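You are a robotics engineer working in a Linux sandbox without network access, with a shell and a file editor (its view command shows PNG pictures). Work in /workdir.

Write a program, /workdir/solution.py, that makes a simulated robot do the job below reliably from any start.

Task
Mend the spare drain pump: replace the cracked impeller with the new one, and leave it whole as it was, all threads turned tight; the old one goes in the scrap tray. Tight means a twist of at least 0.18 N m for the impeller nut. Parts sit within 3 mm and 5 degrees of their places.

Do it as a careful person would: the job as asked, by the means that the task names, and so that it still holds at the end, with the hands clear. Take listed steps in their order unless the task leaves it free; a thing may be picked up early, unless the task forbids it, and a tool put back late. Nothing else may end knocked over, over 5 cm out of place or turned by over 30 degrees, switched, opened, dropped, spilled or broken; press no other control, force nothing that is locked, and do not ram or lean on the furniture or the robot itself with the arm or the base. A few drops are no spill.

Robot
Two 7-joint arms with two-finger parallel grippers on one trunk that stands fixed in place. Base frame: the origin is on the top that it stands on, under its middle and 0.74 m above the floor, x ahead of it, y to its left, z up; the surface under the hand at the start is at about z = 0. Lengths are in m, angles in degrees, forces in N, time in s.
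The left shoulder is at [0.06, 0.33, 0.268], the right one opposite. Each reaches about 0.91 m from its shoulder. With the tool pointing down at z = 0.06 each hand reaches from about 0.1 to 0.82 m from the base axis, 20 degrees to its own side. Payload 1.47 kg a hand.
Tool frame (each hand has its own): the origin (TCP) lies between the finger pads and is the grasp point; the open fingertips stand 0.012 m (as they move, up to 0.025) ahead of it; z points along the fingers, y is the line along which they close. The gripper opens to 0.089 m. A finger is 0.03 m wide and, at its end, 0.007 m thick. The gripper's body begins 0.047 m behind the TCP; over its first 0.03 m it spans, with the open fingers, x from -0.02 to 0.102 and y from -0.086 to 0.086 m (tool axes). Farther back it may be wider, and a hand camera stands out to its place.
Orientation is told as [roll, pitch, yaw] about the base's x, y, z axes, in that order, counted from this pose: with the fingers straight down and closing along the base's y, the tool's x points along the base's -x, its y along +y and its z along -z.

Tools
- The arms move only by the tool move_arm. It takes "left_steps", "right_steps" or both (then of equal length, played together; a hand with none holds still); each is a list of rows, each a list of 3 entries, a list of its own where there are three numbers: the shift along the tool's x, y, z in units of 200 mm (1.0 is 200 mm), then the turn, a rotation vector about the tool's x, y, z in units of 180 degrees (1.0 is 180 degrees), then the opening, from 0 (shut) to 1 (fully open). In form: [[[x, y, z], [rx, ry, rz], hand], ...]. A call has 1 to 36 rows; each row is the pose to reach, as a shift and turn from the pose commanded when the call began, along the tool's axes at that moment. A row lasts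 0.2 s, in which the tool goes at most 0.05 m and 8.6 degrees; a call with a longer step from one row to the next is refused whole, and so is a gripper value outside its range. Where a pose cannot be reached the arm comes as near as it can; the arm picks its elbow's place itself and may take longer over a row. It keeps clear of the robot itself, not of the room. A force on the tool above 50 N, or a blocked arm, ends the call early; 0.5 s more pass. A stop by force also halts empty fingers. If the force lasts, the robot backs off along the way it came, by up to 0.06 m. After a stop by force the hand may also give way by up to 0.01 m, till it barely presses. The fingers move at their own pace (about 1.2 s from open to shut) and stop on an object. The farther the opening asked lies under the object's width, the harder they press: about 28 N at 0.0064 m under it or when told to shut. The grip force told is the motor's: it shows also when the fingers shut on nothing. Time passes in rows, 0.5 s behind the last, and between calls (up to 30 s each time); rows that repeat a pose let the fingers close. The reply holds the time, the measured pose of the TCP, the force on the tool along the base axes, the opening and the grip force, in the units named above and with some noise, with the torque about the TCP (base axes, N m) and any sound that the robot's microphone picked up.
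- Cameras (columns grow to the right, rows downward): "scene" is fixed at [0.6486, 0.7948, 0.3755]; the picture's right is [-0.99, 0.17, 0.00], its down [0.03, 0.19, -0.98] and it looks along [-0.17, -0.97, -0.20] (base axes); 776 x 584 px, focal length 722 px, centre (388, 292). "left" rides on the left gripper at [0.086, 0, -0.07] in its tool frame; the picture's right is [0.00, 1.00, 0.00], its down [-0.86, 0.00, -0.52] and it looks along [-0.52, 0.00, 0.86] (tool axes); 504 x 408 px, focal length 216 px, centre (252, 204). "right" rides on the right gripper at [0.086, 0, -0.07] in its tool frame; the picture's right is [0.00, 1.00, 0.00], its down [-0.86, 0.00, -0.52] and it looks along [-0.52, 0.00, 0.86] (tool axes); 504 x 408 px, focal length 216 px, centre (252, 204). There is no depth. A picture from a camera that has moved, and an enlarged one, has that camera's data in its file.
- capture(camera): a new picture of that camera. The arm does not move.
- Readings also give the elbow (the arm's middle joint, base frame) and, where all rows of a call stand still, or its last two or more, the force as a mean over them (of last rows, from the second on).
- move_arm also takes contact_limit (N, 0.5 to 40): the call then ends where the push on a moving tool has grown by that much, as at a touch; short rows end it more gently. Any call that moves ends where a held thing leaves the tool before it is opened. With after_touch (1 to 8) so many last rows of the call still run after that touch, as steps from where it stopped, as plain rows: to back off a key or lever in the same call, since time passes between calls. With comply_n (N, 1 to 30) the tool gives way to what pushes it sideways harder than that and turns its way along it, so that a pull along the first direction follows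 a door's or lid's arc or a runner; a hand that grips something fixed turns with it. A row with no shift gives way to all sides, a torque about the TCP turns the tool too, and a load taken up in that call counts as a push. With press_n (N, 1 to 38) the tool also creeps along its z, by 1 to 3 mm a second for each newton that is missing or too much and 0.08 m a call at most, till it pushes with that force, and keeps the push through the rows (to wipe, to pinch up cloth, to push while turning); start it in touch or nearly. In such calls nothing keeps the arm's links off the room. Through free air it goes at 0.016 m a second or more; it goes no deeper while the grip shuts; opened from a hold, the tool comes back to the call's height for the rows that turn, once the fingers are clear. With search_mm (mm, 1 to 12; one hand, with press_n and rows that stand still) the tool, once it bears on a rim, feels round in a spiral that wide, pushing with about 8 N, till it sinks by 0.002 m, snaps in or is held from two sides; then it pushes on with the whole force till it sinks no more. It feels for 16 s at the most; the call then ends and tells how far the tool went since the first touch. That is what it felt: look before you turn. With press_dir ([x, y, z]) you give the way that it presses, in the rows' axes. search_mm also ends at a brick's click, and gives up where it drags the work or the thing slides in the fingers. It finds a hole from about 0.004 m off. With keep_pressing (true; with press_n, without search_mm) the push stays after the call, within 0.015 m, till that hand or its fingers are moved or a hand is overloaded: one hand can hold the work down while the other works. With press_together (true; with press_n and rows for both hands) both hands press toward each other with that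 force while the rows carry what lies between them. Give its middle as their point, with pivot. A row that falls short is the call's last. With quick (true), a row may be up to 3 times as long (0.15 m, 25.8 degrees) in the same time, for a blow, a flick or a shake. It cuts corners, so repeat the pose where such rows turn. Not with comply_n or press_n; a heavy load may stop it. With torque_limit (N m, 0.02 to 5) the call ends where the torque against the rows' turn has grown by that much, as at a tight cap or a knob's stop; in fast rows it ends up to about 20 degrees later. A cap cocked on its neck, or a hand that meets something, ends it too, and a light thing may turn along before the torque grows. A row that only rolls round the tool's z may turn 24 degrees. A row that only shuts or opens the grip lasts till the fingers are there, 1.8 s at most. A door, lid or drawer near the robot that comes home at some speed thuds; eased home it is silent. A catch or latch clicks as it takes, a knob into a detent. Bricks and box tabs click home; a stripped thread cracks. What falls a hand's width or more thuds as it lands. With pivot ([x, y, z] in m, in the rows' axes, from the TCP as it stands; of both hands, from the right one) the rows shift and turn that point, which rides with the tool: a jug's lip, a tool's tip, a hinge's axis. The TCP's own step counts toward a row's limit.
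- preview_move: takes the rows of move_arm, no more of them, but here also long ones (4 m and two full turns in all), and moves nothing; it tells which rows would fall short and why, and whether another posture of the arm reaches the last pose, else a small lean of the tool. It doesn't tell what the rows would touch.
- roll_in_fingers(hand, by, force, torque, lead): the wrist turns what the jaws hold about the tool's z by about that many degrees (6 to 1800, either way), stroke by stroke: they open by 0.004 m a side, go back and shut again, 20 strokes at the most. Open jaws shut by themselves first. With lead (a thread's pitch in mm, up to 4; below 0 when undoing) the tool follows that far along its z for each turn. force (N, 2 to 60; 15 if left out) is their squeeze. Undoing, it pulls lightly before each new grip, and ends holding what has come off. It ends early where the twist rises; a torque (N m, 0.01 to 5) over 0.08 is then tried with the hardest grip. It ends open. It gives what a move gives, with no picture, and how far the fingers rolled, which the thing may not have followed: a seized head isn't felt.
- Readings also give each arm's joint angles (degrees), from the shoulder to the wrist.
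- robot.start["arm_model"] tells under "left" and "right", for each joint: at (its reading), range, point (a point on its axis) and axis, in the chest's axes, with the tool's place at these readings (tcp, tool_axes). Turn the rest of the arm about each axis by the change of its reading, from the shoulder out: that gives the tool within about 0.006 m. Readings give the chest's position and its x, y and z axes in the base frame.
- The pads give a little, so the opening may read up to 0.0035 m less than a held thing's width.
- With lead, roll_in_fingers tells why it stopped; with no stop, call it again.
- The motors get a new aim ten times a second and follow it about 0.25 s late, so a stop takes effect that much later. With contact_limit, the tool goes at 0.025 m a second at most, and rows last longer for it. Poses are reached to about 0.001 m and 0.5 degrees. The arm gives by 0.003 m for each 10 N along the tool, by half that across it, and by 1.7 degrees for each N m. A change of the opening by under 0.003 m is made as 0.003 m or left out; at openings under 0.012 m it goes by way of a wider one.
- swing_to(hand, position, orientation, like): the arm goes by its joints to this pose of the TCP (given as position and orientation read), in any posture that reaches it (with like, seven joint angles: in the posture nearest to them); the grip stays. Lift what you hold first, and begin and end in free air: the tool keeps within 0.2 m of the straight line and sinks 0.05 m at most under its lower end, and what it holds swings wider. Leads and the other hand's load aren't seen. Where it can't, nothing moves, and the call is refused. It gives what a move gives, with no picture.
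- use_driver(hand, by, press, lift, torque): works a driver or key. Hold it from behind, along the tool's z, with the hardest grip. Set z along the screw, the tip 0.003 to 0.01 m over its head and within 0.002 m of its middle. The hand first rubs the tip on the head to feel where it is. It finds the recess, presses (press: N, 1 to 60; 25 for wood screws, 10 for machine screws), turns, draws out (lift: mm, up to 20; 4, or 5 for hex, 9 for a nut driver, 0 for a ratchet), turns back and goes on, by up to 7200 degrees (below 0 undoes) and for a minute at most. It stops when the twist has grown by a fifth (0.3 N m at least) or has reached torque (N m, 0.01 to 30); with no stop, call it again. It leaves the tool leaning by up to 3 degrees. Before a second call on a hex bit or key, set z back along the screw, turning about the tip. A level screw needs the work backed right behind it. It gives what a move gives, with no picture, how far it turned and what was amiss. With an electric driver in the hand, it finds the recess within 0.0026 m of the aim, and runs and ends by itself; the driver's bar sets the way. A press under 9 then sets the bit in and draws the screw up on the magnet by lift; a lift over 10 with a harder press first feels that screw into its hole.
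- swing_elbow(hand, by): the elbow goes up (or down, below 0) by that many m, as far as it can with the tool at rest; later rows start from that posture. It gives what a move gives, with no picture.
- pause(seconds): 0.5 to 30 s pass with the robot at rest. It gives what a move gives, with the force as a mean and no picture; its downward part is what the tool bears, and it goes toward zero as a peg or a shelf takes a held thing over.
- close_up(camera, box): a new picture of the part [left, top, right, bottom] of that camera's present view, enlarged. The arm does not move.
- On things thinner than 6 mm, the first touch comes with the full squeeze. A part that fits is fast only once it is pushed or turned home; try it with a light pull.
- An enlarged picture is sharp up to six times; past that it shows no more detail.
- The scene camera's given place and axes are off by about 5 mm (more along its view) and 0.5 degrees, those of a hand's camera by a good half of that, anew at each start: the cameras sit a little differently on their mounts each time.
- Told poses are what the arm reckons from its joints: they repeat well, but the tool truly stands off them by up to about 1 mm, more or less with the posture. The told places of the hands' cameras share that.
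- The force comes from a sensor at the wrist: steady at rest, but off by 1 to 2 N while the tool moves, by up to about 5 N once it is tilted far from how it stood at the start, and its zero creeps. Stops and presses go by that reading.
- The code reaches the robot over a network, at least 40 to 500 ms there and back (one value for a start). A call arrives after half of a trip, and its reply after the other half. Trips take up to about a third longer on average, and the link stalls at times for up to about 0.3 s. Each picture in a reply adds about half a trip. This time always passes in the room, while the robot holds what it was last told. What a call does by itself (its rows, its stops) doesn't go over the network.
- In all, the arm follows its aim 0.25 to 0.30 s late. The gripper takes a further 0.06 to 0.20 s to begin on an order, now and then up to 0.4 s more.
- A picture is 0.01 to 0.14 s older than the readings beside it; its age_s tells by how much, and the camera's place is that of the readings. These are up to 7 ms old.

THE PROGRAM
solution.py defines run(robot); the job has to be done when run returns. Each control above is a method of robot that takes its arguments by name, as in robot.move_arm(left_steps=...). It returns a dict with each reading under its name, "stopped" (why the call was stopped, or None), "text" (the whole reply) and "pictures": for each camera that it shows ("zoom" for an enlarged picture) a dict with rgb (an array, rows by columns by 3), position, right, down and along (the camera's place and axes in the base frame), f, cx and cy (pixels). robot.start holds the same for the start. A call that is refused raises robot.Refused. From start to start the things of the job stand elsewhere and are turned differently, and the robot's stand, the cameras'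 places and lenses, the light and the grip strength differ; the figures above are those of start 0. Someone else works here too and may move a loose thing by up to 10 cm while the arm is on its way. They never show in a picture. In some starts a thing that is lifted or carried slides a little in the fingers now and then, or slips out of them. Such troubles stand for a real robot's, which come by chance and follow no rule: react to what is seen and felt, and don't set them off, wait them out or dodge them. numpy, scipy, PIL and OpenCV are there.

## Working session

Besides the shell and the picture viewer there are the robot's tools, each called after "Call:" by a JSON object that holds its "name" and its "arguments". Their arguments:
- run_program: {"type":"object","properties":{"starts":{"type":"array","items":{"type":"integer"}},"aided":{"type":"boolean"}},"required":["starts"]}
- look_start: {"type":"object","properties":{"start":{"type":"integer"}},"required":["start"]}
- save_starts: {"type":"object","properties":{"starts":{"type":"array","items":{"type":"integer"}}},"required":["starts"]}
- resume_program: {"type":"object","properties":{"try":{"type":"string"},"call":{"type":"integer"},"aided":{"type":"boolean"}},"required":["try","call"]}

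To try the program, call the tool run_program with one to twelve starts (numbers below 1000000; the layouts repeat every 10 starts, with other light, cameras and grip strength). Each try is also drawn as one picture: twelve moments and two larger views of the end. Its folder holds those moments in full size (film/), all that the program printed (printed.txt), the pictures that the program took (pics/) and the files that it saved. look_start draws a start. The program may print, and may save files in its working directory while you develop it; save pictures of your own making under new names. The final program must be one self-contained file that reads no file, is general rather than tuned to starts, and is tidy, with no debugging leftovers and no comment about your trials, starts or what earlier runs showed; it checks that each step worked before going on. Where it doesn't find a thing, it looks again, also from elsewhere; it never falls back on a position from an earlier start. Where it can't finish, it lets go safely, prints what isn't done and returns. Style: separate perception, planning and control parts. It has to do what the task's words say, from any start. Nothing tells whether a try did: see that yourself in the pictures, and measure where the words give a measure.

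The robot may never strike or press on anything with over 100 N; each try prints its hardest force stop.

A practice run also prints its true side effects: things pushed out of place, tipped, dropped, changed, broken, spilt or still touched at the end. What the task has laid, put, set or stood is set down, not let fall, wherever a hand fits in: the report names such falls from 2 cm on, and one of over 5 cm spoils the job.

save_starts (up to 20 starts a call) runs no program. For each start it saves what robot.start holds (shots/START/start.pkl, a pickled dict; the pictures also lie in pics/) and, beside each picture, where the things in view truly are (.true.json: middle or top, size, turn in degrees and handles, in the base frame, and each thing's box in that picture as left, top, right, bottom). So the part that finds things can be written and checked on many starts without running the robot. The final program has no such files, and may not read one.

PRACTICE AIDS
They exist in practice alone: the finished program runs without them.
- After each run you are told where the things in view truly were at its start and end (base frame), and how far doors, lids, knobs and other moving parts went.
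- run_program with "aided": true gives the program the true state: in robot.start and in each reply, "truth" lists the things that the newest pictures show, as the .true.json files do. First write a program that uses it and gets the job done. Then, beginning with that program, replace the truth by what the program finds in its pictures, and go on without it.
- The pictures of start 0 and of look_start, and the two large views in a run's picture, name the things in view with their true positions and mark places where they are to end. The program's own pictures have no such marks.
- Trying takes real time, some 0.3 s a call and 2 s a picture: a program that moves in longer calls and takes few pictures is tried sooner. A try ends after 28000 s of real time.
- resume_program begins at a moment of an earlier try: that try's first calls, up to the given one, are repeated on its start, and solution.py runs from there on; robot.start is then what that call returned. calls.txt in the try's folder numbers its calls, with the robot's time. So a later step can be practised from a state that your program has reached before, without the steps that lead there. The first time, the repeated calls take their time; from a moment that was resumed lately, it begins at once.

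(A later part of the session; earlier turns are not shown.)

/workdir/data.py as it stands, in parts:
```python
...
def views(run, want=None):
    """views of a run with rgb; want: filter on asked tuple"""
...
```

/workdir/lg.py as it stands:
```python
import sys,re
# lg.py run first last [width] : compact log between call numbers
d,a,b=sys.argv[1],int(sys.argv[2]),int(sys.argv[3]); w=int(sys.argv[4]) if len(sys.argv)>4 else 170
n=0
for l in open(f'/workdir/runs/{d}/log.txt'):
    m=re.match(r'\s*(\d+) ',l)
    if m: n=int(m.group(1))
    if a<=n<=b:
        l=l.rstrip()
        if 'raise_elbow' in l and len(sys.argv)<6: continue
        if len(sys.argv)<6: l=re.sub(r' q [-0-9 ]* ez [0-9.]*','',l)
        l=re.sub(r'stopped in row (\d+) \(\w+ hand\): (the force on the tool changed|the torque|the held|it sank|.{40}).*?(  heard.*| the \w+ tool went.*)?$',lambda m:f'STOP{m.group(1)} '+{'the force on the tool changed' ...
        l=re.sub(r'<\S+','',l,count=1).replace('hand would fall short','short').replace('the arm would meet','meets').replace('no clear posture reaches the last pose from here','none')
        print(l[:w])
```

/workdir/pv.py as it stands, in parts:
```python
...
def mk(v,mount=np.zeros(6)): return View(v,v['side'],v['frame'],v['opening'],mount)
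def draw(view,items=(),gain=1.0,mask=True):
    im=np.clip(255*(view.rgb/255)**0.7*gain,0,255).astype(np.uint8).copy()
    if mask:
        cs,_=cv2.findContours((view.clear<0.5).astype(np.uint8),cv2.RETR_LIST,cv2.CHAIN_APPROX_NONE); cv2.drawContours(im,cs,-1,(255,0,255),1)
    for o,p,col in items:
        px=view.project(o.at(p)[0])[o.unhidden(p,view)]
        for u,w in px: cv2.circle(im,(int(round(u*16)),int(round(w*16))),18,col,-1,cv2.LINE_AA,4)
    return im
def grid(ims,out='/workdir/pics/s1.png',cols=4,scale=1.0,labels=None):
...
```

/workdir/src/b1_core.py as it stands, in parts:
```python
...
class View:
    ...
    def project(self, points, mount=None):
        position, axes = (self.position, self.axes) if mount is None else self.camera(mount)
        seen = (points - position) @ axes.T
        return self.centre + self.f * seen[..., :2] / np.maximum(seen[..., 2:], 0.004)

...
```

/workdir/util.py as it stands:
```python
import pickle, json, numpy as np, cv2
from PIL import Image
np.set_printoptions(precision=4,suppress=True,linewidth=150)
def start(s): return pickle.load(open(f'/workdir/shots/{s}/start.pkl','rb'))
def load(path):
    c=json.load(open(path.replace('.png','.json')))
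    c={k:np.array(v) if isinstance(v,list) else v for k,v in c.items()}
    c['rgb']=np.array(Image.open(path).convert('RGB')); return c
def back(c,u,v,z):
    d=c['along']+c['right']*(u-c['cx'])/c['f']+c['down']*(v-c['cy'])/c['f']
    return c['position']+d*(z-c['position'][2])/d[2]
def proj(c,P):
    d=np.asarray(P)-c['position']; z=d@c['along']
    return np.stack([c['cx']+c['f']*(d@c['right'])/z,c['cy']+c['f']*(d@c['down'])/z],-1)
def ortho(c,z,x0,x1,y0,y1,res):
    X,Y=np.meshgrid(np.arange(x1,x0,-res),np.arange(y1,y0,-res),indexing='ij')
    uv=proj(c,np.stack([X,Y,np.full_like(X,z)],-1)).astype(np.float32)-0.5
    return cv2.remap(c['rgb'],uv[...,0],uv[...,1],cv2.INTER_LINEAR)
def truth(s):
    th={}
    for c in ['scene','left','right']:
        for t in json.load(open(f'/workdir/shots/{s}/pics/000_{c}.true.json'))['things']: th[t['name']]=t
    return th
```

```bash
cd /workdir && for r in $(grep -l "slipped" runs/*/log.txt); do echo $r; grep -B9 -A7 "slipped" $r | grep -v "preview\|raise_el" | sed 's/ q [-0-9 ]* ez [0-9.]*//; s/F .* Tz/Tz/; s/<[a-z_<]*//' | cut -c1-150 | grep "truth\|lift\|travel\|slipp\|check" | head -11; done; sed -n 1,3p runs/022_start11/calls.txt; grep "^ *4[0-3] " runs/022_start11/calls.txt | cut -c1-900
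```

```text
runs/022_start11/log.txt
 38 45.8 l lift 5 p 0.1299 0.0802 0.2176 o 0.3 -0.1 106.0 Tz 0.01 w 0.0391 |  heard: pop
 39 46.7 l lift 1 p 0.13 0.0799 0.2422 o 0.2 -0.2 105.5 Tz 0.0 w 0.0391 | 
      truth strainer [0.13, 0.079, 0.208] -90.0 tilt 0 [0.184, 0.233]
 42 50.5 l travel 13 p 0.2347 0.1524 0.2422 o 0.2 0.0 132.5 Tz 0.0 w 0.0 | stopped in row 7 (left hand): the held thing left the tool; the commanded p
 43 53.0 l check_grip 2 p 0.2346 0.1528 0.2822 o 0.1 0.1 132.5 Tz 0.01 w 0.0887 | 
Trouble: the strainer slipped from the fingers.
      truth strainer [0.381, 0.162, 0.024] -90.0 tilt 180 [0.0, 0.048]
 46 57.3 l travel 17 p 0.13 0.0799 0.2846 o 0.1 0.2 -119.2 Tz 0.01 w 0.0887 | 
 50 61.0 l travel 7 p 0.13 0.08 0.2436 o -0.2 -0.3 150.4 Tz 0.01 w 0.0887 | 
 53 63.0 l travel 5 p 0.1298 0.0803 0.2839 o 0.2 0.2 60.3 Tz 0.0 w 0.0887 | 
runs/023_start27/log.txt
 63 91.6 l travel 10 p 0.1301 0.0796 0.2345 o -0.2 0.1 65.9 Tz 0.0 w 0.0884 | 
      truth inlet plate [0.126, 0.08, 0.155] -90.0 tilt 0 [0.142, 0.167]
 68 100.2 l lift 5 p 0.1302 0.0801 0.1905 o 0.1 0.1 65.6 Tz 0.01 w 0.0435 | 
 69 101.3 l lift 1 p 0.1296 0.0804 0.2142 o 0.0 0.2 65.6 Tz 0.01 w 0.0435 | 
      truth inlet plate [0.126, 0.08, 0.155] -89.0 tilt 0 [0.142, 0.167]
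 72 105.7 l check_grip 2 p 0.1302 0.0803 0.2536 o -0.3 0.0 65.6 Tz 0.0 w 0.0887 | 
Trouble: the inlet plate slipped from the fingers.
      truth inlet plate [0.126, 0.08, 0.155] -89.0 tilt 0 [0.142, 0.167]
 75 108.4 l travel 5 p 0.1305 0.0794 0.2346 o -0.3 -0.1 65.6 Tz 0.02 w 0.0887 | 
      truth inlet plate [0.126, 0.08, 0.155] -89.0 tilt 0 [0.142, 0.167]
 80 116.8 l lift 5 p 0.13 0.0805 0.1898 o 0.0 -0.2 65.6 Tz 0.0 w 0.0435 | 
runs/023_start34/log.txt
207 404.9 l travel 26 p 0.3404 0.1209 0.1176 o 0.0 -0.2 142.9 Tz -0.03 w 0.0888 | 
      truth strainer [0.34, 0.12, 0.024] -50.0 tilt 0 [0.0, 0.048]
212 412.0 l lift 4 p 0.3407 0.1203 0.0744 o 0.0 0.1 143.1 Tz -0.03 w 0.0384 | 
213 412.6 l lift 1 p 0.3394 0.12 0.0803 o 0.0 0.1 143.1 Tz -0.03 w 0.0 | stopped in row 1 (left hand): the held thing left the tool; the commanded pos
214 414.9 l check_grip 2 p 0.3398 0.1202 0.1205 o 0.0 0.2 143.1 Tz -0.02 w 0.0884 | 
Trouble: the strainer slipped from the fingers.
      truth strainer [0.338, 0.121, 0.024] -49.0 tilt 0 [0.0, 0.048]
217 417.0 l travel 5 p 0.3383 0.121 0.1181 o 0.0 0.0 143.1 Tz -0.02 w 0.0884 | 
      truth strainer [0.338, 0.121, 0.024] -49.0 tilt 0 [0.0, 0.048]
222 424.2 l lift 4 p 0.3386 0.1211 0.0744 o 0.0 0.0 143.1 Tz -0.02 w 0.0389 | 
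1 0.1 s capture
2 2.7 s swing_to
3 2.8 s capture
40 46.8 s close_up
41 48.6 s preview_move
42 50.5 s move_arm
43 53.0 s move_arm
```

Call:
{"name": "run_program", "arguments": {"starts": [41,42,43,44,45,46,47,48,49,50]}}

```text
start 41: the program ran to its end; ended at 448 s after 247 calls; force stops 0; side effects: none; picture: runs/025_start41/film.png
truly, at the start (base frame, m): new impeller middle [0.05, -0.121, 0.012], turned -70.0 degrees; pump strainer middle [0.13, 0.08, 0.168], turned -90.0 degrees; scrap tray inside top [0.23, -0.119, 0.004], turned -82.0 degrees; drain pump leaflet middle [0.452, -0.12, 0.133], turned -97.0 degrees
truly, at the end (base frame, m): new impeller middle [0.13, 0.08, 0.137], turned -86.0 degrees; impeller nut middle [0.13, 0.08, 0.157], turned 35.0 degrees; pump strainer middle [0.13, 0.08, 0.168], turned -90.0 degrees; cracked impeller middle [0.23, -0.117, 0.016], turned -54.0 degrees; scrap tray inside top [0.23, -0.119, 0.004], turned -82.0 degrees
withdraw 247 The pump is mended.

start 42: the program ran to its end; ended at 581 s after 394 calls; force stops 0; side effects: none; picture: runs/025_start42/film.png
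truly, at the start (base frame, m): new impeller middle [0.001, -0.127, 0.012], turned -135.0 degrees; pump strainer middle [0.13, 0.08, 0.168], turned -90.0 degrees; scrap tray inside top [0.176, -0.158, 0.004], turned -114.0 degrees; drain pump leaflet middle [0.452, -0.015, 0.133], turned -86.0 degrees
truly, at the end (base frame, m): new impeller middle [0.13, 0.081, 0.137], turned 88.0 degrees; inlet plate middle [0.512, 0.326, 0.013], turned 24.0 degrees; impeller nut middle [0.334, 0.131, 0.013], turned -86.0 degrees; pump strainer middle [0.33, 0.299, 0.024], turned -22.0 degrees; cracked impeller middle [0.175, -0.157, 0.016], turned -62.0 degrees; scrap tray inside top [0.176, -0.158, 0.004], turned -114.0 degrees; drain pump leaflet middle [0.452, -0.016, 0.133], turned -86.0 degrees; scrap tray middle [0.176, -0.158, 0.014], turned -114.0 degrees
fit_nut 179 Trouble: the impeller nut slipped from the fingers.
fit_nut 230 Trouble: the impeller nut is nowhere to be seen.
withdraw 394 Not done: tighten the nut; put back the inlet plate; put back the strainer.

start 43: the program ran to its end; ended at 581 s after 267 calls; force stops 0; side effects: none; picture: runs/025_start43/film.png
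truly, at the start (base frame, m): new impeller middle [0.046, -0.228, 0.012], turned 91.0 degrees; pump strainer middle [0.13, 0.08, 0.168], turned -90.0 degrees; scrap tray inside top [0.201, -0.1, 0.004], turned -89.0 degrees; drain pump leaflet middle [0.438, -0.05, 0.133], turned -101.0 degrees; scrap tray middle [0.201, -0.1, 0.014], turned -89.0 degrees
truly, at the end (base frame, m): new impeller middle [0.13, 0.08, 0.137], turned -90.0 degrees; impeller nut middle [0.13, 0.08, 0.157], turned -7.0 degrees; pump strainer middle [0.13, 0.08, 0.168], turned -87.0 degrees; cracked impeller middle [0.2, -0.1, 0.016], turned -54.0 degrees; scrap tray inside top [0.201, -0.1, 0.004], turned -89.0 degrees; scrap tray middle [0.201, -0.1, 0.014], turned -89.0 degrees
fit_impeller 141 Trouble: the fingers missed the new impeller.
withdraw 267 The pump is mended.

start 44: the program ran to its end; ended at 527 s after 310 calls; force stops 0; side effects: none; picture: runs/025_start44/film.png
truly, at the start (base frame, m): new impeller middle [0.003, -0.203, 0.012], turned 77.0 degrees; inlet plate middle [0.126, 0.03, 0.155], turned -90.0 degrees; pump strainer middle [0.13, 0.03, 0.168], turned -90.0 degrees; scrap tray inside top [0.205, -0.215, 0.004], turned -105.0 degrees; drain pump leaflet middle [0.433, -0.209, 0.133], turned -85.0 degrees
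truly, at the end (base frame, m): inlet plate middle [0.126, 0.03, 0.155], turned -90.0 degrees; impeller nut middle [0.13, 0.03, 0.157], turned 40.0 degrees; pump strainer middle [0.13, 0.03, 0.168], turned 122.0 degrees; cracked impeller middle [0.205, -0.214, 0.016], turned -74.0 degrees; scrap tray inside top [0.205, -0.215, 0.004], turned -105.0 degrees
fit_impeller 150 Trouble: the new impeller slipped from the fingers.
fit_strainer 256 Trouble: the strainer slipped from the fingers.
withdraw 310 The pump is mended.

start 45: the program ran to its end; ended at 497 s after 244 calls; force stops 0; side effects: none; picture: runs/025_start45/film.png
truly, at the start (base frame, m): new impeller middle [0.0, -0.17, 0.012], turned 152.0 degrees; pump strainer middle [0.13, 0.08, 0.168], turned -90.0 degrees; scrap tray inside top [0.192, -0.151, 0.004], turned -102.0 degrees; drain pump leaflet middle [0.424, -0.006, 0.133], turned -83.0 degrees; scrap tray middle [0.192, -0.151, 0.014], turned -102.0 degrees
truly, at the end (base frame, m): pump strainer middle [0.13, 0.08, 0.168], turned 161.0 degrees; cracked impeller middle [0.186, -0.15, 0.016], turned -59.0 degrees; scrap tray inside top [0.192, -0.151, 0.004], turned -102.0 degrees; drain pump leaflet middle [0.424, -0.006, 0.133], turned -83.0 degrees
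fit_strainer 217 Trouble: the fingers missed the strainer.
withdraw 244 The pump is mended.

start 46: the program ran to its end; ended at 432 s after 242 calls; force stops 0; side effects: none; picture: runs/025_start46/film.png
truly, at the start (base frame, m): new impeller middle [0.012, -0.179, 0.012], turned 174.0 degrees; pump strainer middle [0.13, 0.08, 0.168], turned -90.0 degrees; scrap tray inside top [0.178, -0.15, 0.004], turned -123.0 degrees; drain pump leaflet middle [0.436, -0.176, 0.133], turned -99.0 degrees; scrap tray middle [0.178, -0.15, 0.014], turned -123.0 degrees
truly, at the end (base frame, m): inlet plate middle [0.126, 0.08, 0.155], turned -89.0 degrees; pump strainer middle [0.13, 0.08, 0.168], turned -91.0 degrees; cracked impeller middle [0.178, -0.15, 0.016], turned -60.0 degrees; scrap tray inside top [0.178, -0.15, 0.004], turned -123.0 degrees
fit_plate 200 Trouble: the inlet plate slipped from the fingers.
withdraw 242 The pump is mended.

start 47: the program ran to its end; ended at 453 s after 227 calls; force stops 0; side effects: none; picture: runs/025_start47/film.png
truly, at the start (base frame, m): new impeller middle [0.071, -0.195, 0.012], turned -12.0 degrees; pump strainer middle [0.13, 0.08, 0.168], turned -90.0 degrees; scrap tray inside top [0.205, -0.183, 0.004], turned -87.0 degrees; drain pump leaflet middle [0.438, -0.146, 0.133], turned -80.0 degrees; scrap tray middle [0.205, -0.183, 0.014], turned -87.0 degrees
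truly, at the end (base frame, m): new impeller middle [0.13, 0.08, 0.137], turned 89.0 degrees; pump strainer middle [0.13, 0.08, 0.168], turned -87.0 degrees; cracked impeller middle [0.203, -0.184, 0.016], turned -59.0 degrees; scrap tray inside top [0.205, -0.183, 0.004], turned -87.0 degrees
withdraw 227 The pump is mended.

start 48: the program ran to its end; ended at 409 s after 222 calls; force stops 0; side effects: none; picture: runs/025_start48/film.png
truly, at the start (base frame, m): new impeller middle [0.08, -0.2, 0.012], turned -50.0 degrees; pump strainer middle [0.13, 0.03, 0.168], turned -90.0 degrees; scrap tray inside top [0.257, -0.187, 0.004], turned -121.0 degrees; drain pump leaflet middle [0.476, -0.176, 0.133], turned -93.0 degrees
truly, at the end (base frame, m): new impeller middle [0.13, 0.03, 0.137], turned -90.0 degrees; inlet plate middle [0.126, 0.029, 0.155], turned -90.0 degrees; pump strainer middle [0.13, 0.03, 0.168], turned -87.0 degrees; cracked impeller middle [0.255, -0.188, 0.016], turned -81.0 degrees; scrap tray inside top [0.257, -0.187, 0.004], turned -121.0 degrees
withdraw 222 The pump is mended.

start 49: the program ran to its end; ended at 444 s after 249 calls; force stops 0; side effects: none; picture: runs/025_start49/film.png
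truly, at the start (base frame, m): new impeller middle [0.002, -0.141, 0.012], turned 121.0 degrees; pump strainer middle [0.13, 0.08, 0.168], turned -90.0 degrees; scrap tray inside top [0.16, -0.189, 0.004], turned -97.0 degrees; drain pump leaflet middle [0.409, -0.08, 0.133], turned -98.0 degrees
truly, at the end (base frame, m): new impeller middle [0.13, 0.08, 0.137], turned 90.0 degrees; pump strainer middle [0.13, 0.08, 0.168], turned -92.0 degrees; cracked impeller middle [0.16, -0.187, 0.016], turned 25.0 degrees; scrap tray inside top [0.16, -0.189, 0.004], turned -97.0 degrees; drain pump leaflet middle [0.409, -0.08, 0.133], turned -98.0 degrees
withdraw 249 The pump is mended.

start 50: the program ran to its end; ended at 454 s after 233 calls; force stops 0; side effects: none; picture: runs/025_start50/film.png
truly, at the start (base frame, m): new impeller middle [0.531, 0.046, 0.012], turned -113.0 degrees; inlet plate middle [0.424, -0.13, 0.155], turned 90.0 degrees; pump strainer middle [0.42, -0.13, 0.168], turned 90.0 degrees; scrap tray inside top [0.374, 0.104, 0.004], turned 99.0 degrees; drain pump leaflet middle [0.177, 0.009, 0.133], turned 90.0 degrees; scrap tray middle [0.374, 0.104, 0.014], turned 99.0 degrees
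truly, at the end (base frame, m): new impeller middle [0.42, -0.131, 0.137], turned -90.0 degrees; inlet plate middle [0.424, -0.131, 0.155], turned 91.0 degrees; pump strainer middle [0.42, -0.13, 0.168], turned 91.0 degrees; cracked impeller middle [0.372, 0.104, 0.016], turned 115.0 degrees; scrap tray inside top [0.374, 0.104, 0.004], turned 99.0 degrees; drain pump leaflet middle [0.177, 0.009, 0.133], turned 90.0 degrees
withdraw 233 The pump is mended.
```

```bash
cd /workdir && mkdir -p keep && cp -r src keep/src_v1 && cp solution.py keep/solution_v1_log.py && python3 lg.py 025_start42 168 215 200 | cut -c1-200; ls runs/025_start42/pics | tail -70 | head -30 | tr '\n' ' '
```

```text
169 303.2 l travel 23 p 0.2844 0.1361 0.0873 o 0.1 0.0 139.3 F 0.1 -0.7 -1.2 Tz -0.03 w 0.0889 |
      measure impeller nut [  0.2843   0.1354   0.     212.968 ] [np.float64(0.92)] true None
171 305.6 l grip 3 p 0.2844 0.1355 0.0522 o 0.1 0.0 139.2 F 0.1 -0.9 -0.7 Tz -0.01 w 0.0482 |
172 307.6 l grip 6 contact=5 p 0.2844 0.1355 0.0284 o 0.1 0.1 139.2 F 0.2 -0.8 -0.7 Tz -0.01 w 0.0482 |
173 309.1 l grip 1 p 0.2843 0.1354 0.0285 o -0.3 0.1 139.0 F 0.1 -0.7 -0.7 Tz 0.0 w 0.0252 |
174 310.8 l lift 5 p 0.2844 0.1352 0.0441 o -0.2 0.1 139.0 F 0.0 -0.9 -1.5 Tz -0.01 w 0.0252 |
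175 311.7 l lift 1 p 0.2841 0.1354 0.0679 o -0.2 0.1 139.0 F 0.0 -0.8 -1.4 Tz -0.01 w 0.0252 |
      hold [-0.     -0.      0.0277] 73.9 0.0 change [-0.     -0.     -0.0003] 0.0 [np.float64(0.87)] true None
178 314.8 l travel 16 p 0.2275 0.1148 0.22 o 0.1 -0.1 171.5 F 0.3 -0.7 -0.6 Tz -0.01 w 0.0 | STOP9 LEFT
179 317.1 l check_grip 2 p 0.2273 0.1153 0.2595 o 0.2 -0.1 171.5 F 0.2 -0.7 -0.8 Tz -0.01 w 0.0889 |
Trouble: the impeller nut slipped from the fingers.
      suspects impeller nut true None
182 320.1 l travel 7 p 0.2279 0.1153 0.2999 o -0.1 0.1 127.7 F 0.1 -0.6 -0.5 Tz 0.0 w 0.0889 |
      suspects impeller nut true None
185 323.1 l travel 8 p 0.2272 0.1148 0.2998 o -0.1 0.3 -111.6 F 0.2 -0.9 -0.7 Tz -0.01 w 0.0889 |
      suspects impeller nut [0.0369 0.282  0.0029 0.0001] true None
      measure impeller nut None [np.float64(0.21)] true None
190 329.3 l travel 14 p 0.2275 0.1147 0.3006 o -0.2 0.3 7.6 F 0.3 -0.7 -0.5 Tz 0.0 w 0.0889 |
      suspects impeller nut true None
194 335.6 l travel 16 p 0.1299 0.08 0.3798 o -0.1 0.1 105.9 F -0.1 -0.6 -0.7 Tz -0.01 w 0.0889 |
      suspects impeller nut [-0.0147  0.3501  0.0027  0.0001] [0.0633 0.0095 0.003  0.0001] true None
      measure impeller nut None [np.float64(0.32)] true None
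      measure impeller nut None [np.float64(0.23)] true None
200 340.8 l travel 8 p 0.1303 0.0792 0.3803 o 0.0 0.1 -134.2 F 0.1 -0.5 -0.9 Tz 0.0 w 0.0889 |
      suspects impeller nut [0.0359 0.2817 0.0029 0.    ] [-0.0289  0.325   0.0028  0.0004] true None
      measure impeller nut None [np.float64(0.24)] true None
      measure impeller nut None [np.float64(0.26)] true None
206 347.4 l travel 14 p 0.1305 0.0801 0.3797 o 0.0 0.2 -14.6 F 0.0 -0.7 -0.8 Tz -0.01 w 0.0889 |
      suspects impeller nut true None
210 355.4 l travel 25 p 0.3399 0.2004 0.4008 o 0.2 -0.2 155.2 F 0.3 -0.8 -0.6 Tz -0.01 w 0.0889 |
      suspects impeller nut [0.3397 0.1302 0.0028 0.    ] true None
      measure impeller nut None [np.float64(0.47)] true None
214 359.1 l travel 8 p 0.34 0.1999 0.3998 o 0.5 0.0 -84.9 F 0.3 -0.6 -0.7 Tz -0.01 w 0.0889 |
      suspects impeller nut true None
358_zoom.json 358_zoom.png 359_zoom.json 359_zoom.png 362_left.json 362_left.png 363_zoom.json 363_zoom.png 366_left.json 366_left.png 370_left.json 370_left.png 374_left.json 374_left.png 377_left.json 377_left.png 378_zoom.json 378_zoom.png 379_zoom.json 379_zoom.png 380_zoom.json 380_zoom.png 383_left.json 383_left.png 384_zoom.json 384_zoom.png 385_left.json 385_left.png 386_zoom.json 386_zoom.png 
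```

```bash
cd /workdir && ls runs/025_start42/pics/*.png | sed 's/.*\///' | sed -n 38,62p | tr '\n' ' '; cat > t16.py <<'E'
from pv import *
V=data.views('025_start42'); V=[v for v in V if 179<v['n']<232]
ims=[];L=[]
for v in V:
    view=mk(v,v['mount'])
    if v['asked'][0][0]=='locate' or 210<v['n']<214:
        im=draw(view,mask=False); u,w=view.project(np.array([0.334,0.131,0.013])); cv2.circle(im,(int(u),int(w)),22 if v['asked'][0][0]=='locate' else 130,(0,255,0),1); ims.append(im); L.append(str(v['n']))
grid(ims[:12],cols=4,labels=L)
E
python3 t16.py
```

```text
180_zoom.png 186_zoom.png 190_zoom.png 200_zoom.png 203_zoom.png 210_zoom.png 214_left.png 217_left.png 221_left.png 222_zoom.png 227_left.png 231_left.png 232_zoom.png 233_zoom.png 237_left.png 238_zoom.png 240_zoom.png 244_left.png 247_left.png 248_zoom.png 251_left.png 256_left.png 259_left.png 262_left.png 263_zoom.png 
```

View /workdir/pics/s1.png

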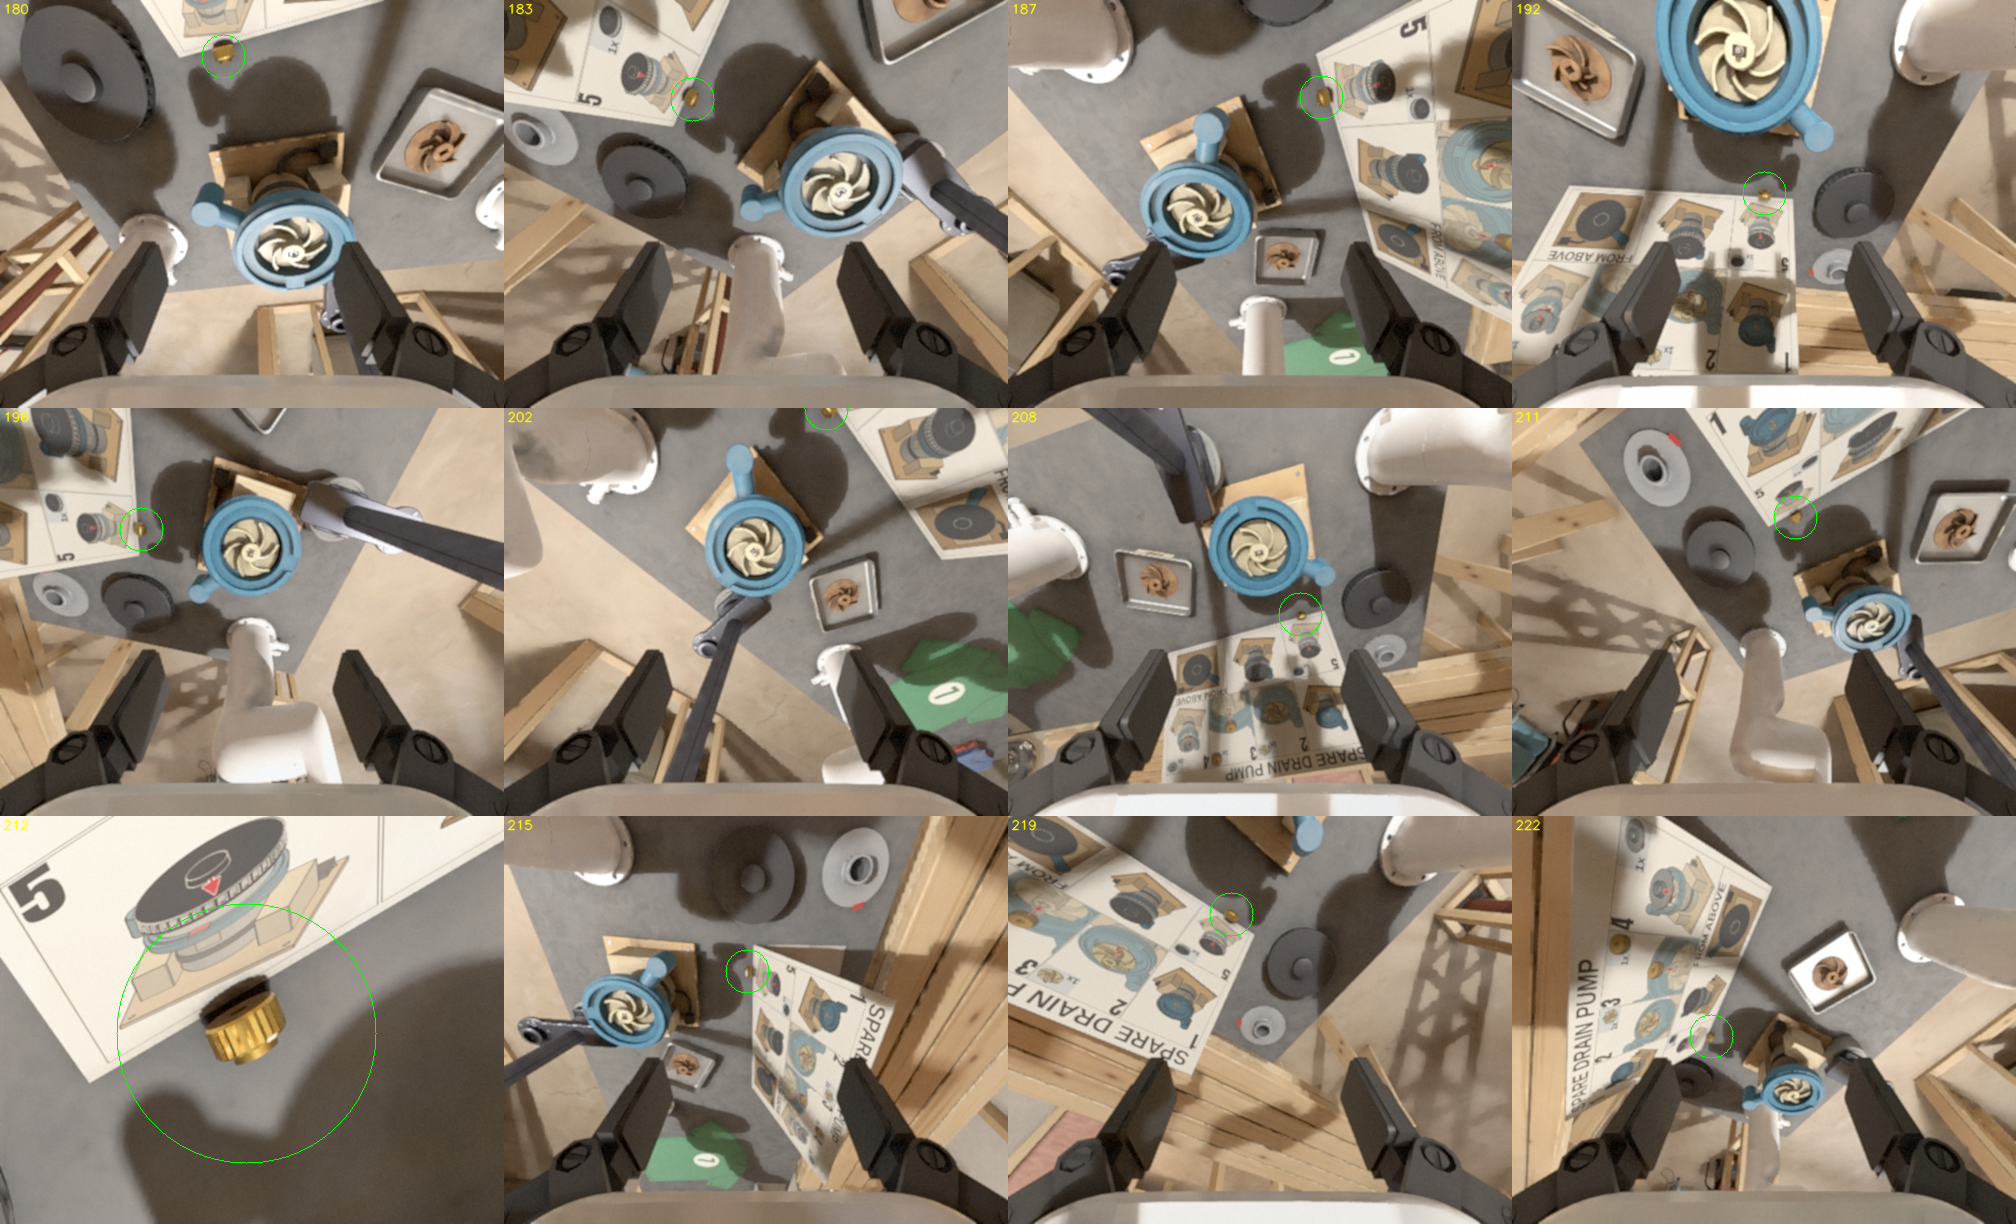

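```bash
cd /workdir && for r in 025_start44 025_start46; do grep -B4 -A5 "slipped" runs/$r/log.txt | grep -v "preview\|raise_el" | sed 's/ q [-0-9 ]* ez [0-9.]*//; s/F .* Tz/Tz/; s/<[a-z_<]*//; s/true None//' | cut -c1-150; done; cat > t16.py <<'E'
from pv import *
V=data.views('025_start42'); ims=[];L=[]
for v in V:
    view=mk(v,v['mount']); u,w=view.project(np.array([0.334,0.131,0.013]))
    if v['n']>179 and 'zoom' in v['file'] and 80<u<420 and 80<w<330 and len(ims)<3:
        im=draw(view,mask=False)[int(w)-80:int(w)+80,int(u)-80:int(u)+80]; ims.append(cv2.resize(im,None,fx=3,fy=3,interpolation=cv2.INTER_CUBIC)); L.append(str(v['n']))
for v in data.views('022_start11',lambda a:a[:2]==('measure','strainer'))[1:6:2]:
    ims.append(draw(mk(v),mask=False,gain=1.3)[:,:480]); L.append(v['file'][-14:])
grid(ims,cols=3,labels=L)
E
python3 t16.py
```

```text
147 252.2 l grip 1 p 0.0039 -0.203 0.0407 o 0.1 0.1 -96.0 Tz 0.01 w 0.0256 | 
148 253.6 l lift 4 p 0.0033 -0.2026 0.0567 o 0.1 0.0 -96.0 Tz 0.01 w 0.0252 | 
149 254.3 l lift 1 p 0.0034 -0.2028 0.0629 o 0.1 0.0 -96.0 Tz 0.01 w 0.0 | stopped in row 1 (left hand): the held thing left the tool; the commanded p
150 256.6 l check_grip 2 p 0.0033 -0.2029 0.1027 o 0.1 0.0 -96.0 Tz 0.0 w 0.0888 | 
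Trouble: the new impeller slipped from the fingers.
      suspects new impeller [ 0.0069 -0.1979  0.0013 49.49  ] [ 0.0139 -0.2095  0.0028  8.6904] [ 0.0314 -0.2017  0.003  40.7912] 
      measure new impeller [  0.0068  -0.1987   0.     -11.0694] [np.float64(0.84)] 
--
253 451.0 l grip 1 p 0.3299 0.1204 0.0577 o -0.1 0.1 142.2 Tz 0.02 w 0.0388 | 
254 452.6 l lift 4 p 0.3294 0.1199 0.0736 o 0.0 0.1 142.1 Tz 0.01 w 0.0388 | 
255 453.4 l lift 1 p 0.3303 0.1198 0.0987 o -0.1 0.1 142.1 Tz 0.01 w 0.0332 | 
256 455.7 l check_grip 2 p 0.3307 0.1196 0.1376 o 0.0 0.2 142.2 Tz 0.01 w 0.0884 | 
Trouble: the strainer slipped from the fingers.
      suspects strainer [ 0.3331  0.1177 -0.     -0.0011] [0.085  0.396  0.0027 0.0002] [-0.0476  0.2316  0.0027  0.    ] 
      measure strainer [0.333  0.1176 0.     1.9531] [np.float64(0.83)] 
260 458.3 l travel 5 p 0.3332 0.1184 0.118 o -0.1 0.0 142.1 Tz 0.01 w 0.0884 | 
      measure strainer [0.3331 0.1175 0.     3.7103] [np.float64(0.8)] 
262 460.4 l grip 3 p 0.3333 0.1181 0.0817 o 0.2 -0.1 142.1 Tz 0.01 w 0.0624 | 
--
266 466.3 l lift 1 p 0.3331 0.1169 0.0989 o 0.0 0.0 142.2 Tz 0.01 w 0.0388 | 
      hold [0.0002 0.     0.058 ] -138.4 0.0 change [ 0.0002  0.     -0.0001] -0.0 [np.float64(0.75)] 
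269 468.1 l travel 30 p 0.3307 0.1162 0.2576 o -0.2 0.1 140.2 Tz 0.01 w 0.0 | stopped in row 5 (left hand): the held thing left the tool; the commande
270 470.3 l check_grip 2 p 0.3306 0.1163 0.2975 o -0.2 0.2 140.2 Tz 0.01 w 0.0888 | 
Trouble: the strainer slipped from the fingers.
      suspects strainer [0.3239 0.0824 0.0009 0.0221] [ 0.1698  0.0338  0.1428 -0.0028] [0.147  0.1295 0.0035 0.0006] 
      measure strainer [0.3236 0.0824 0.     2.5394] [np.float64(0.83)] 
274 474.3 l travel 12 p 0.3242 0.0824 0.1186 o 0.1 -0.2 177.1 Tz 0.0 w 0.0888 | 
      measure strainer [ 0.3235  0.0829 -0.      4.3842] [np.float64(0.87)] 
276 476.4 l grip 3 p 0.3227 0.0836 0.0811 o 0.2 -0.1 176.5 Tz 0.01 w 0.062 | 
--
280 482.5 l lift 1 p 0.323 0.0834 0.098 o -0.1 0.4 176.8 Tz 0.01 w 0.0392 | 
      hold [0.0003 0.     0.0577] -172.4 0.0 change [ 0.0003  0.     -0.0004] -0.0 [np.float64(0.84)] 
283 484.7 l travel 30 p 0.3106 0.079 0.2588 o 0.1 0.2 164.4 Tz 0.01 w 0.0108 | stopped in row 6 (left hand): the held thing left the tool; the command
284 486.9 l check_grip 2 p 0.3105 0.0792 0.2987 o 0.1 0.2 164.4 Tz 0.0 w 0.0888 | 
Trouble: the strainer slipped from the fingers.
      suspects strainer [0.323  0.0843 0.0011 0.0203] [ 0.2162 -0.1904  0.0028 -0.0001] [ 0.2341 -0.1951  0.003  -0.0001] 
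      measure strainer [ 0.3231  0.084  -0.      2.2043] [np.float64(0.85)] 
288 490.3 l travel 9 p 0.3235 0.0845 0.1178 o -0.2 -0.1 156.8 Tz 0.02 w 0.0888 | 
      measure strainer [0.3232 0.0843 0.     4.2816] [np.float64(0.86)] 
290 492.6 l grip 3 p 0.3228 0.0849 0.0821 o -0.1 -0.1 156.9 Tz 0.0 w 0.062 | 
196 368.4 l lift 4 p 0.3744 0.3304 0.0481 o 0.0 0.1 159.9 Tz -0.02 w 0.0428 | 
197 369.2 l lift 1 p 0.3741 0.3304 0.0728 o 0.0 0.2 159.9 Tz -0.01 w 0.0428 | 
      hold None [np.float64(0.22)] 
200 372.7 l check_grip 2 p 0.3745 0.3306 0.1118 o -0.1 0.0 159.9 Tz -0.01 w 0.0887 | 
Trouble: the inlet plate slipped from the fingers.
      suspects inlet plate [ 0.3782  0.3296  0.0011 -0.002 ] [ 0.4124  0.5579  0.0033 -0.0004] [0.3907 0.3242 0.0024 0.0004] 
      measure inlet plate [  0.3778   0.3298   0.     -65.3442] [np.float64(0.86)] 
204 375.4 l travel 7 p 0.378 0.3297 0.0918 o -0.1 -0.3 -179.9 Tz -0.01 w 0.0887 | 
      measure inlet plate [  0.3776   0.3299   0.     -65.3891] [np.float64(0.85)] 
206 377.8 l grip 3 p 0.3769 0.3296 0.0559 o -0.1 -0.3 -179.8 Tz -0.01 w 0.0656 | 
```

View /workdir/pics/s1.png

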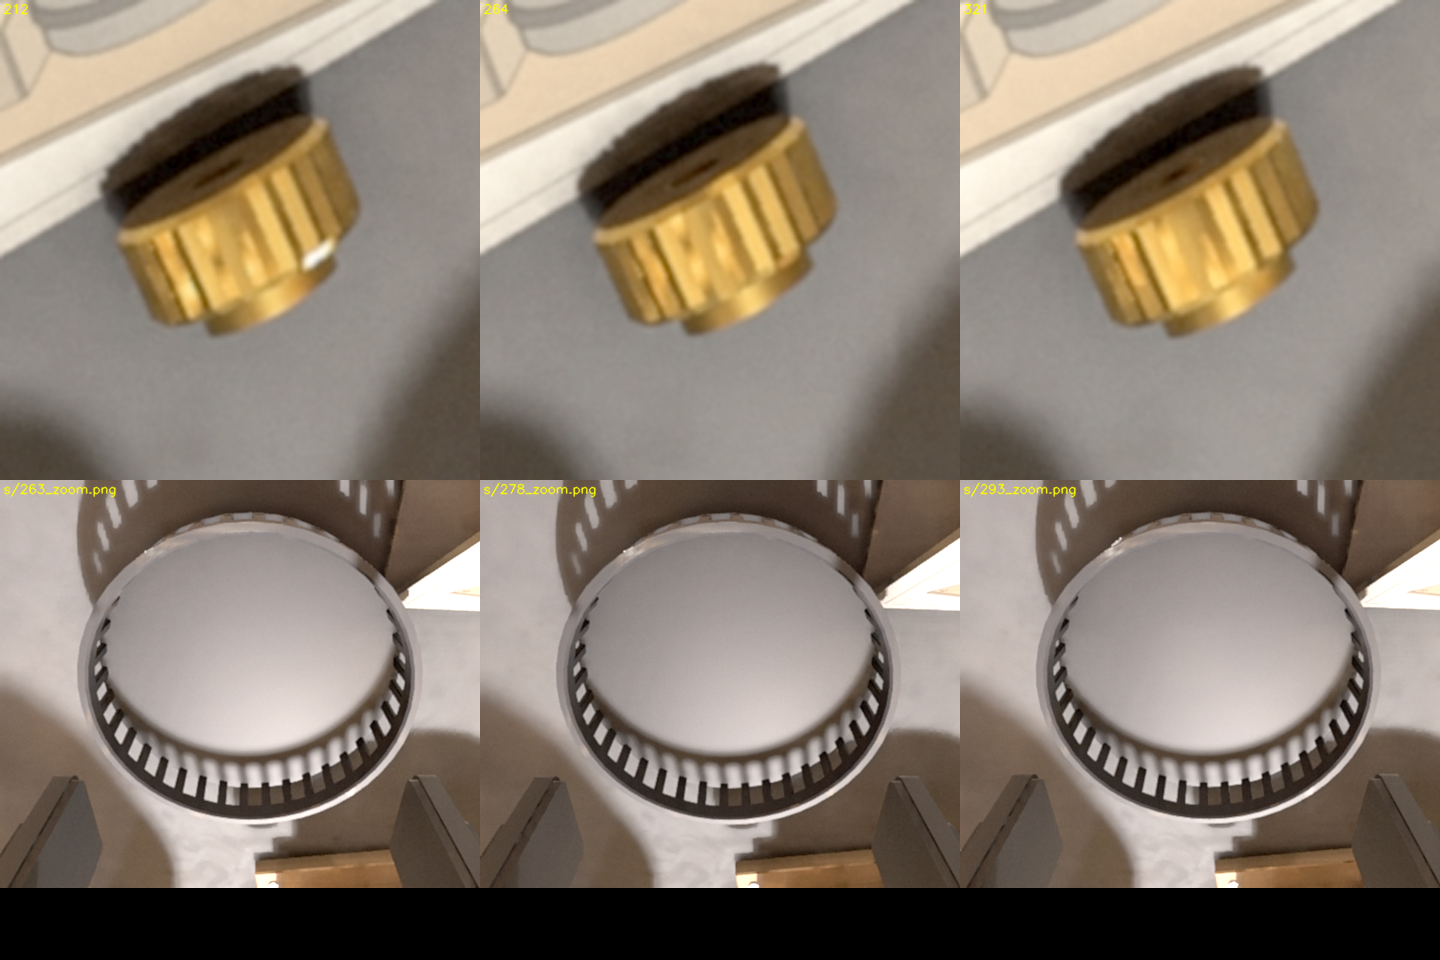

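```bash
cd /workdir && cat kin.py | head -70; cat mock.py | head -60; python3 - <<'E'
import pickle,glob
f=sorted(glob.glob('/workdir/shots/*/start.pkl'))[0]; s=pickle.load(open(f,'rb'))
m=s['arm_model']['left']; print(m.keys() if isinstance(m,dict) else type(m))
print([j['range'] for j in m['joints']] if 'joints' in m else m)
E
```

```text
import numpy as np, util
from scipy.spatial.transform import Rotation as Rot
from scipy.optimize import least_squares
d=util.start(3); FD=np.diag([-1.,1,-1])
def fk(h,q):
    m=d['arm_model'][h]; P=np.array(m['point'])+d['chest position'];A=np.array(m['axis']);at=np.array(m['at'])
    R=np.eye(3);t=np.zeros(3);pts=[]
    for i in range(7):
        pts.append(R@P[i]+t)
        r=Rot.from_rotvec(A[i]/np.linalg.norm(A[i])*np.radians(q[i]-at[i])).as_matrix()
        t=R@(P[i]-r@P[i])+t; R=R@r
    return R@(np.array(m['tcp'])+d['chest position'])+t, R@np.array(m['tool_axes']).T, np.array(pts)
if __name__=='__main__':
  for tgt in [(0.40,-0.58,0.40),(0.35,-0.62,0.40),(0.42,-0.55,0.42),(0.3,-0.68,0.4)]:
    for j1 in (85,100):
        def res(x):
            p,R,_=fk('right',[j1,*x,-100]); return np.r_[p-tgt,R[:2,2]*0.3]
        r=least_squares(res,[-40,-60,105,-30,100])
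        q=[j1,*r.x,-100]; p,R,pts=fk('right',q)
        print(tgt,np.round(q),round(r.cost,6),'elbow',pts[3],Rot.from_matrix(R@FD).as_euler('xyz',degrees=True))
import sys, numpy as np, time, os
from scipy.spatial.transform import Rotation as R
import util, solution as S
class Refused(Exception): pass
class Mock:
    Refused=Refused
    def __init__(s,n):
        st=util.start(n); th=util.truth(n); s.th=th; s.t=0
        s.p={h:np.array(st[h+'_position']) for h in('left','right')}
        s.R={h:R.from_euler('xyz',st[h+'_orientation'],degrees=True).as_matrix()@S.FINGERS_DOWN for h in s.p}
        s.w={h:0.0887 for h in s.p}; s.held=None; s.F=np.zeros(3); s.Tz=0; s.turns=6.3
        c=th['pump strainer']['centre']; y=th['pump strainer']['yaw']-90; s.c=np.array(c[:2])
        s.parts={p:np.array([c[0],c[1],p.seat,y]) for p in (S.STRAINER,S.PLATE,S.NUT,S.OLD_IMPELLER)}
        t=th['new impeller']; s.parts[S.NEW_IMPELLER]=np.array([*t['centre'][:2],0,t['yaw']-90])
        s.start=s.reply(); s.start['truth']=s.truth()
    def truth(s):
        out=[s.th[k] for k in ('scrap tray inside','drain pump leaflet')]
        for p,v in s.parts.items():
            c=v[:3]+[0,0,p.height/2]
            if p is S.PLATE: c[:2]+=0.0045*S.heading(v[3])
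            out.append(dict(name=S.NAMES[p],centre=[round(float(a),3) for a in c],yaw=round(S.wrap(v[3]+90)),tilt=0,foot_top_z=[]))
        return out
    def reply(s,stopped=None):
        r=dict(time_s=round(s.t,1),stopped=stopped,text='heard: snap' if getattr(s,'snap',0) else '',pictures={})
        for h in s.p:
            r[h+'_position']=[round(float(a),4) for a in s.p[h]]; r[h+'_orientation']=[round(float(a),1) for a in R.from_matrix(s.R[h]@S.FINGERS_DOWN).as_euler('xyz',degrees=True)]
            r[h+'_wrist_force']=list(s.F); r[h+'_ft_torque']=[0,0,s.Tz]; r[h+'_opening']=s.w[h]; r[h+'_joint angles']=[0,0,0,0,0,0,-140]; r[h+'_elbow']=[0,0,0]
        return r
    def move_arm(s,**kw):
        s.snap=kw.get('press_n',0)>25
        s.F=np.zeros(3); s.Tz=0; s.t+=0.8
        for h in s.p:
            rows=kw.get(h+'_steps')
            if not rows: continue
            assert len(rows)<=36
            p0,R0=s.p[h].copy(),s.R[h].copy()
            last=p0.copy()
            for sh,rv,g in rows:
                p=p0+R0@np.array(sh)*0.2; Rn=R0@R.from_rotvec(np.array(rv)*np.pi).as_matrix()
                d=R.from_matrix(s.R[h].T@Rn).as_rotvec(degrees=True); dp=np.linalg.norm(p-last); last=p.copy()
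                roll=dp<1e-4 and np.hypot(*d[:2])<0.2
                if dp>0.05 or np.linalg.norm(d)>(24 if roll else 8.6): raise Refused(f'step {dp} {d}')
                s.t+=0.2
                stop=None
                if s.held:
                    part,off,dy=s.held; pl=p+Rn@off; inp=np.linalg.norm(pl[:2]-s.c)<0.003
                    floor=part.seat if inp else 0
                    if part is S.NUT and inp and pl[2]<0.16:
                        if s.turns>0 or d[2]>1: s.turns+=d[2]/360
                        floor=part.seat+0.001*min(6.3,6.3-s.turns)
                        if s.turns>0.1 and pl[2]>floor+0.001: s.F[2]=-5
                        if s.turns>6.3 and d[2]>0: s.Tz=0.3; stop='torque' if 'torque_limit' in kw else None
                    if pl[2]<floor or 'press_n' in kw:
                        p=p+[0,0,floor-pl[2]]; pl[2]=floor
                        if 'contact_limit' in kw: stop="touch row's line"
                    s.parts[part]=np.array([*pl,S.bearing(Rn[:,1])-90+dy])
                s.p[h],s.R[h]=p,Rn
                w=g*0.0887
                if s.held and w>s.held[0].width: s.held=None
                if not s.held and w<0.01:
dict_keys(['at', 'range', 'point', 'axis', 'slides', 'tcp', 'tool_axes'])
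{'at': [58.23, -17.84, -19.13, 98.3, -5.81, 98.7, -141.02], 'range': [[-175.0, 175.0], [-116.0, 118.0], [-175.0, 175.0], [-3.0, 181.0], [-175.0, 175.0], [-95.0, 178.0], [-175.0, 175.0]], 'point': [[0.06, 0.33, 0.0], [0.06, 0.33, 0.0], [0.0127, 0.4063, 0.279], [0.0522, 0.3752, 0.2941], [0.3112, 0.1751, 0.4214], [0.3112, 0.1751, 0.4214], [0.37, 0.1273, 0.3242]], 'axis': [[0.0, 0.0, -1.0], [0.8501, 0.5266, 0.0], [0.1613, -0.2604, -0.9519], [0.6388, 0.7628, -0.1004], [-0.7676, 0.6234, -0.1488], [0.6304, 0.7763, -0.0002], [0.0021, -0.0014, 1.0]], 'slides': [False, False, False, False, False, False, False], 'tcp': [0.3697, 0.1275, 0.1744], 'tool_axes': [[-1.0, 0.0018, 0.0021], [0.0018, 1.0, 0.0014], [-0.0021, 0.0014, -1.0]]}
```

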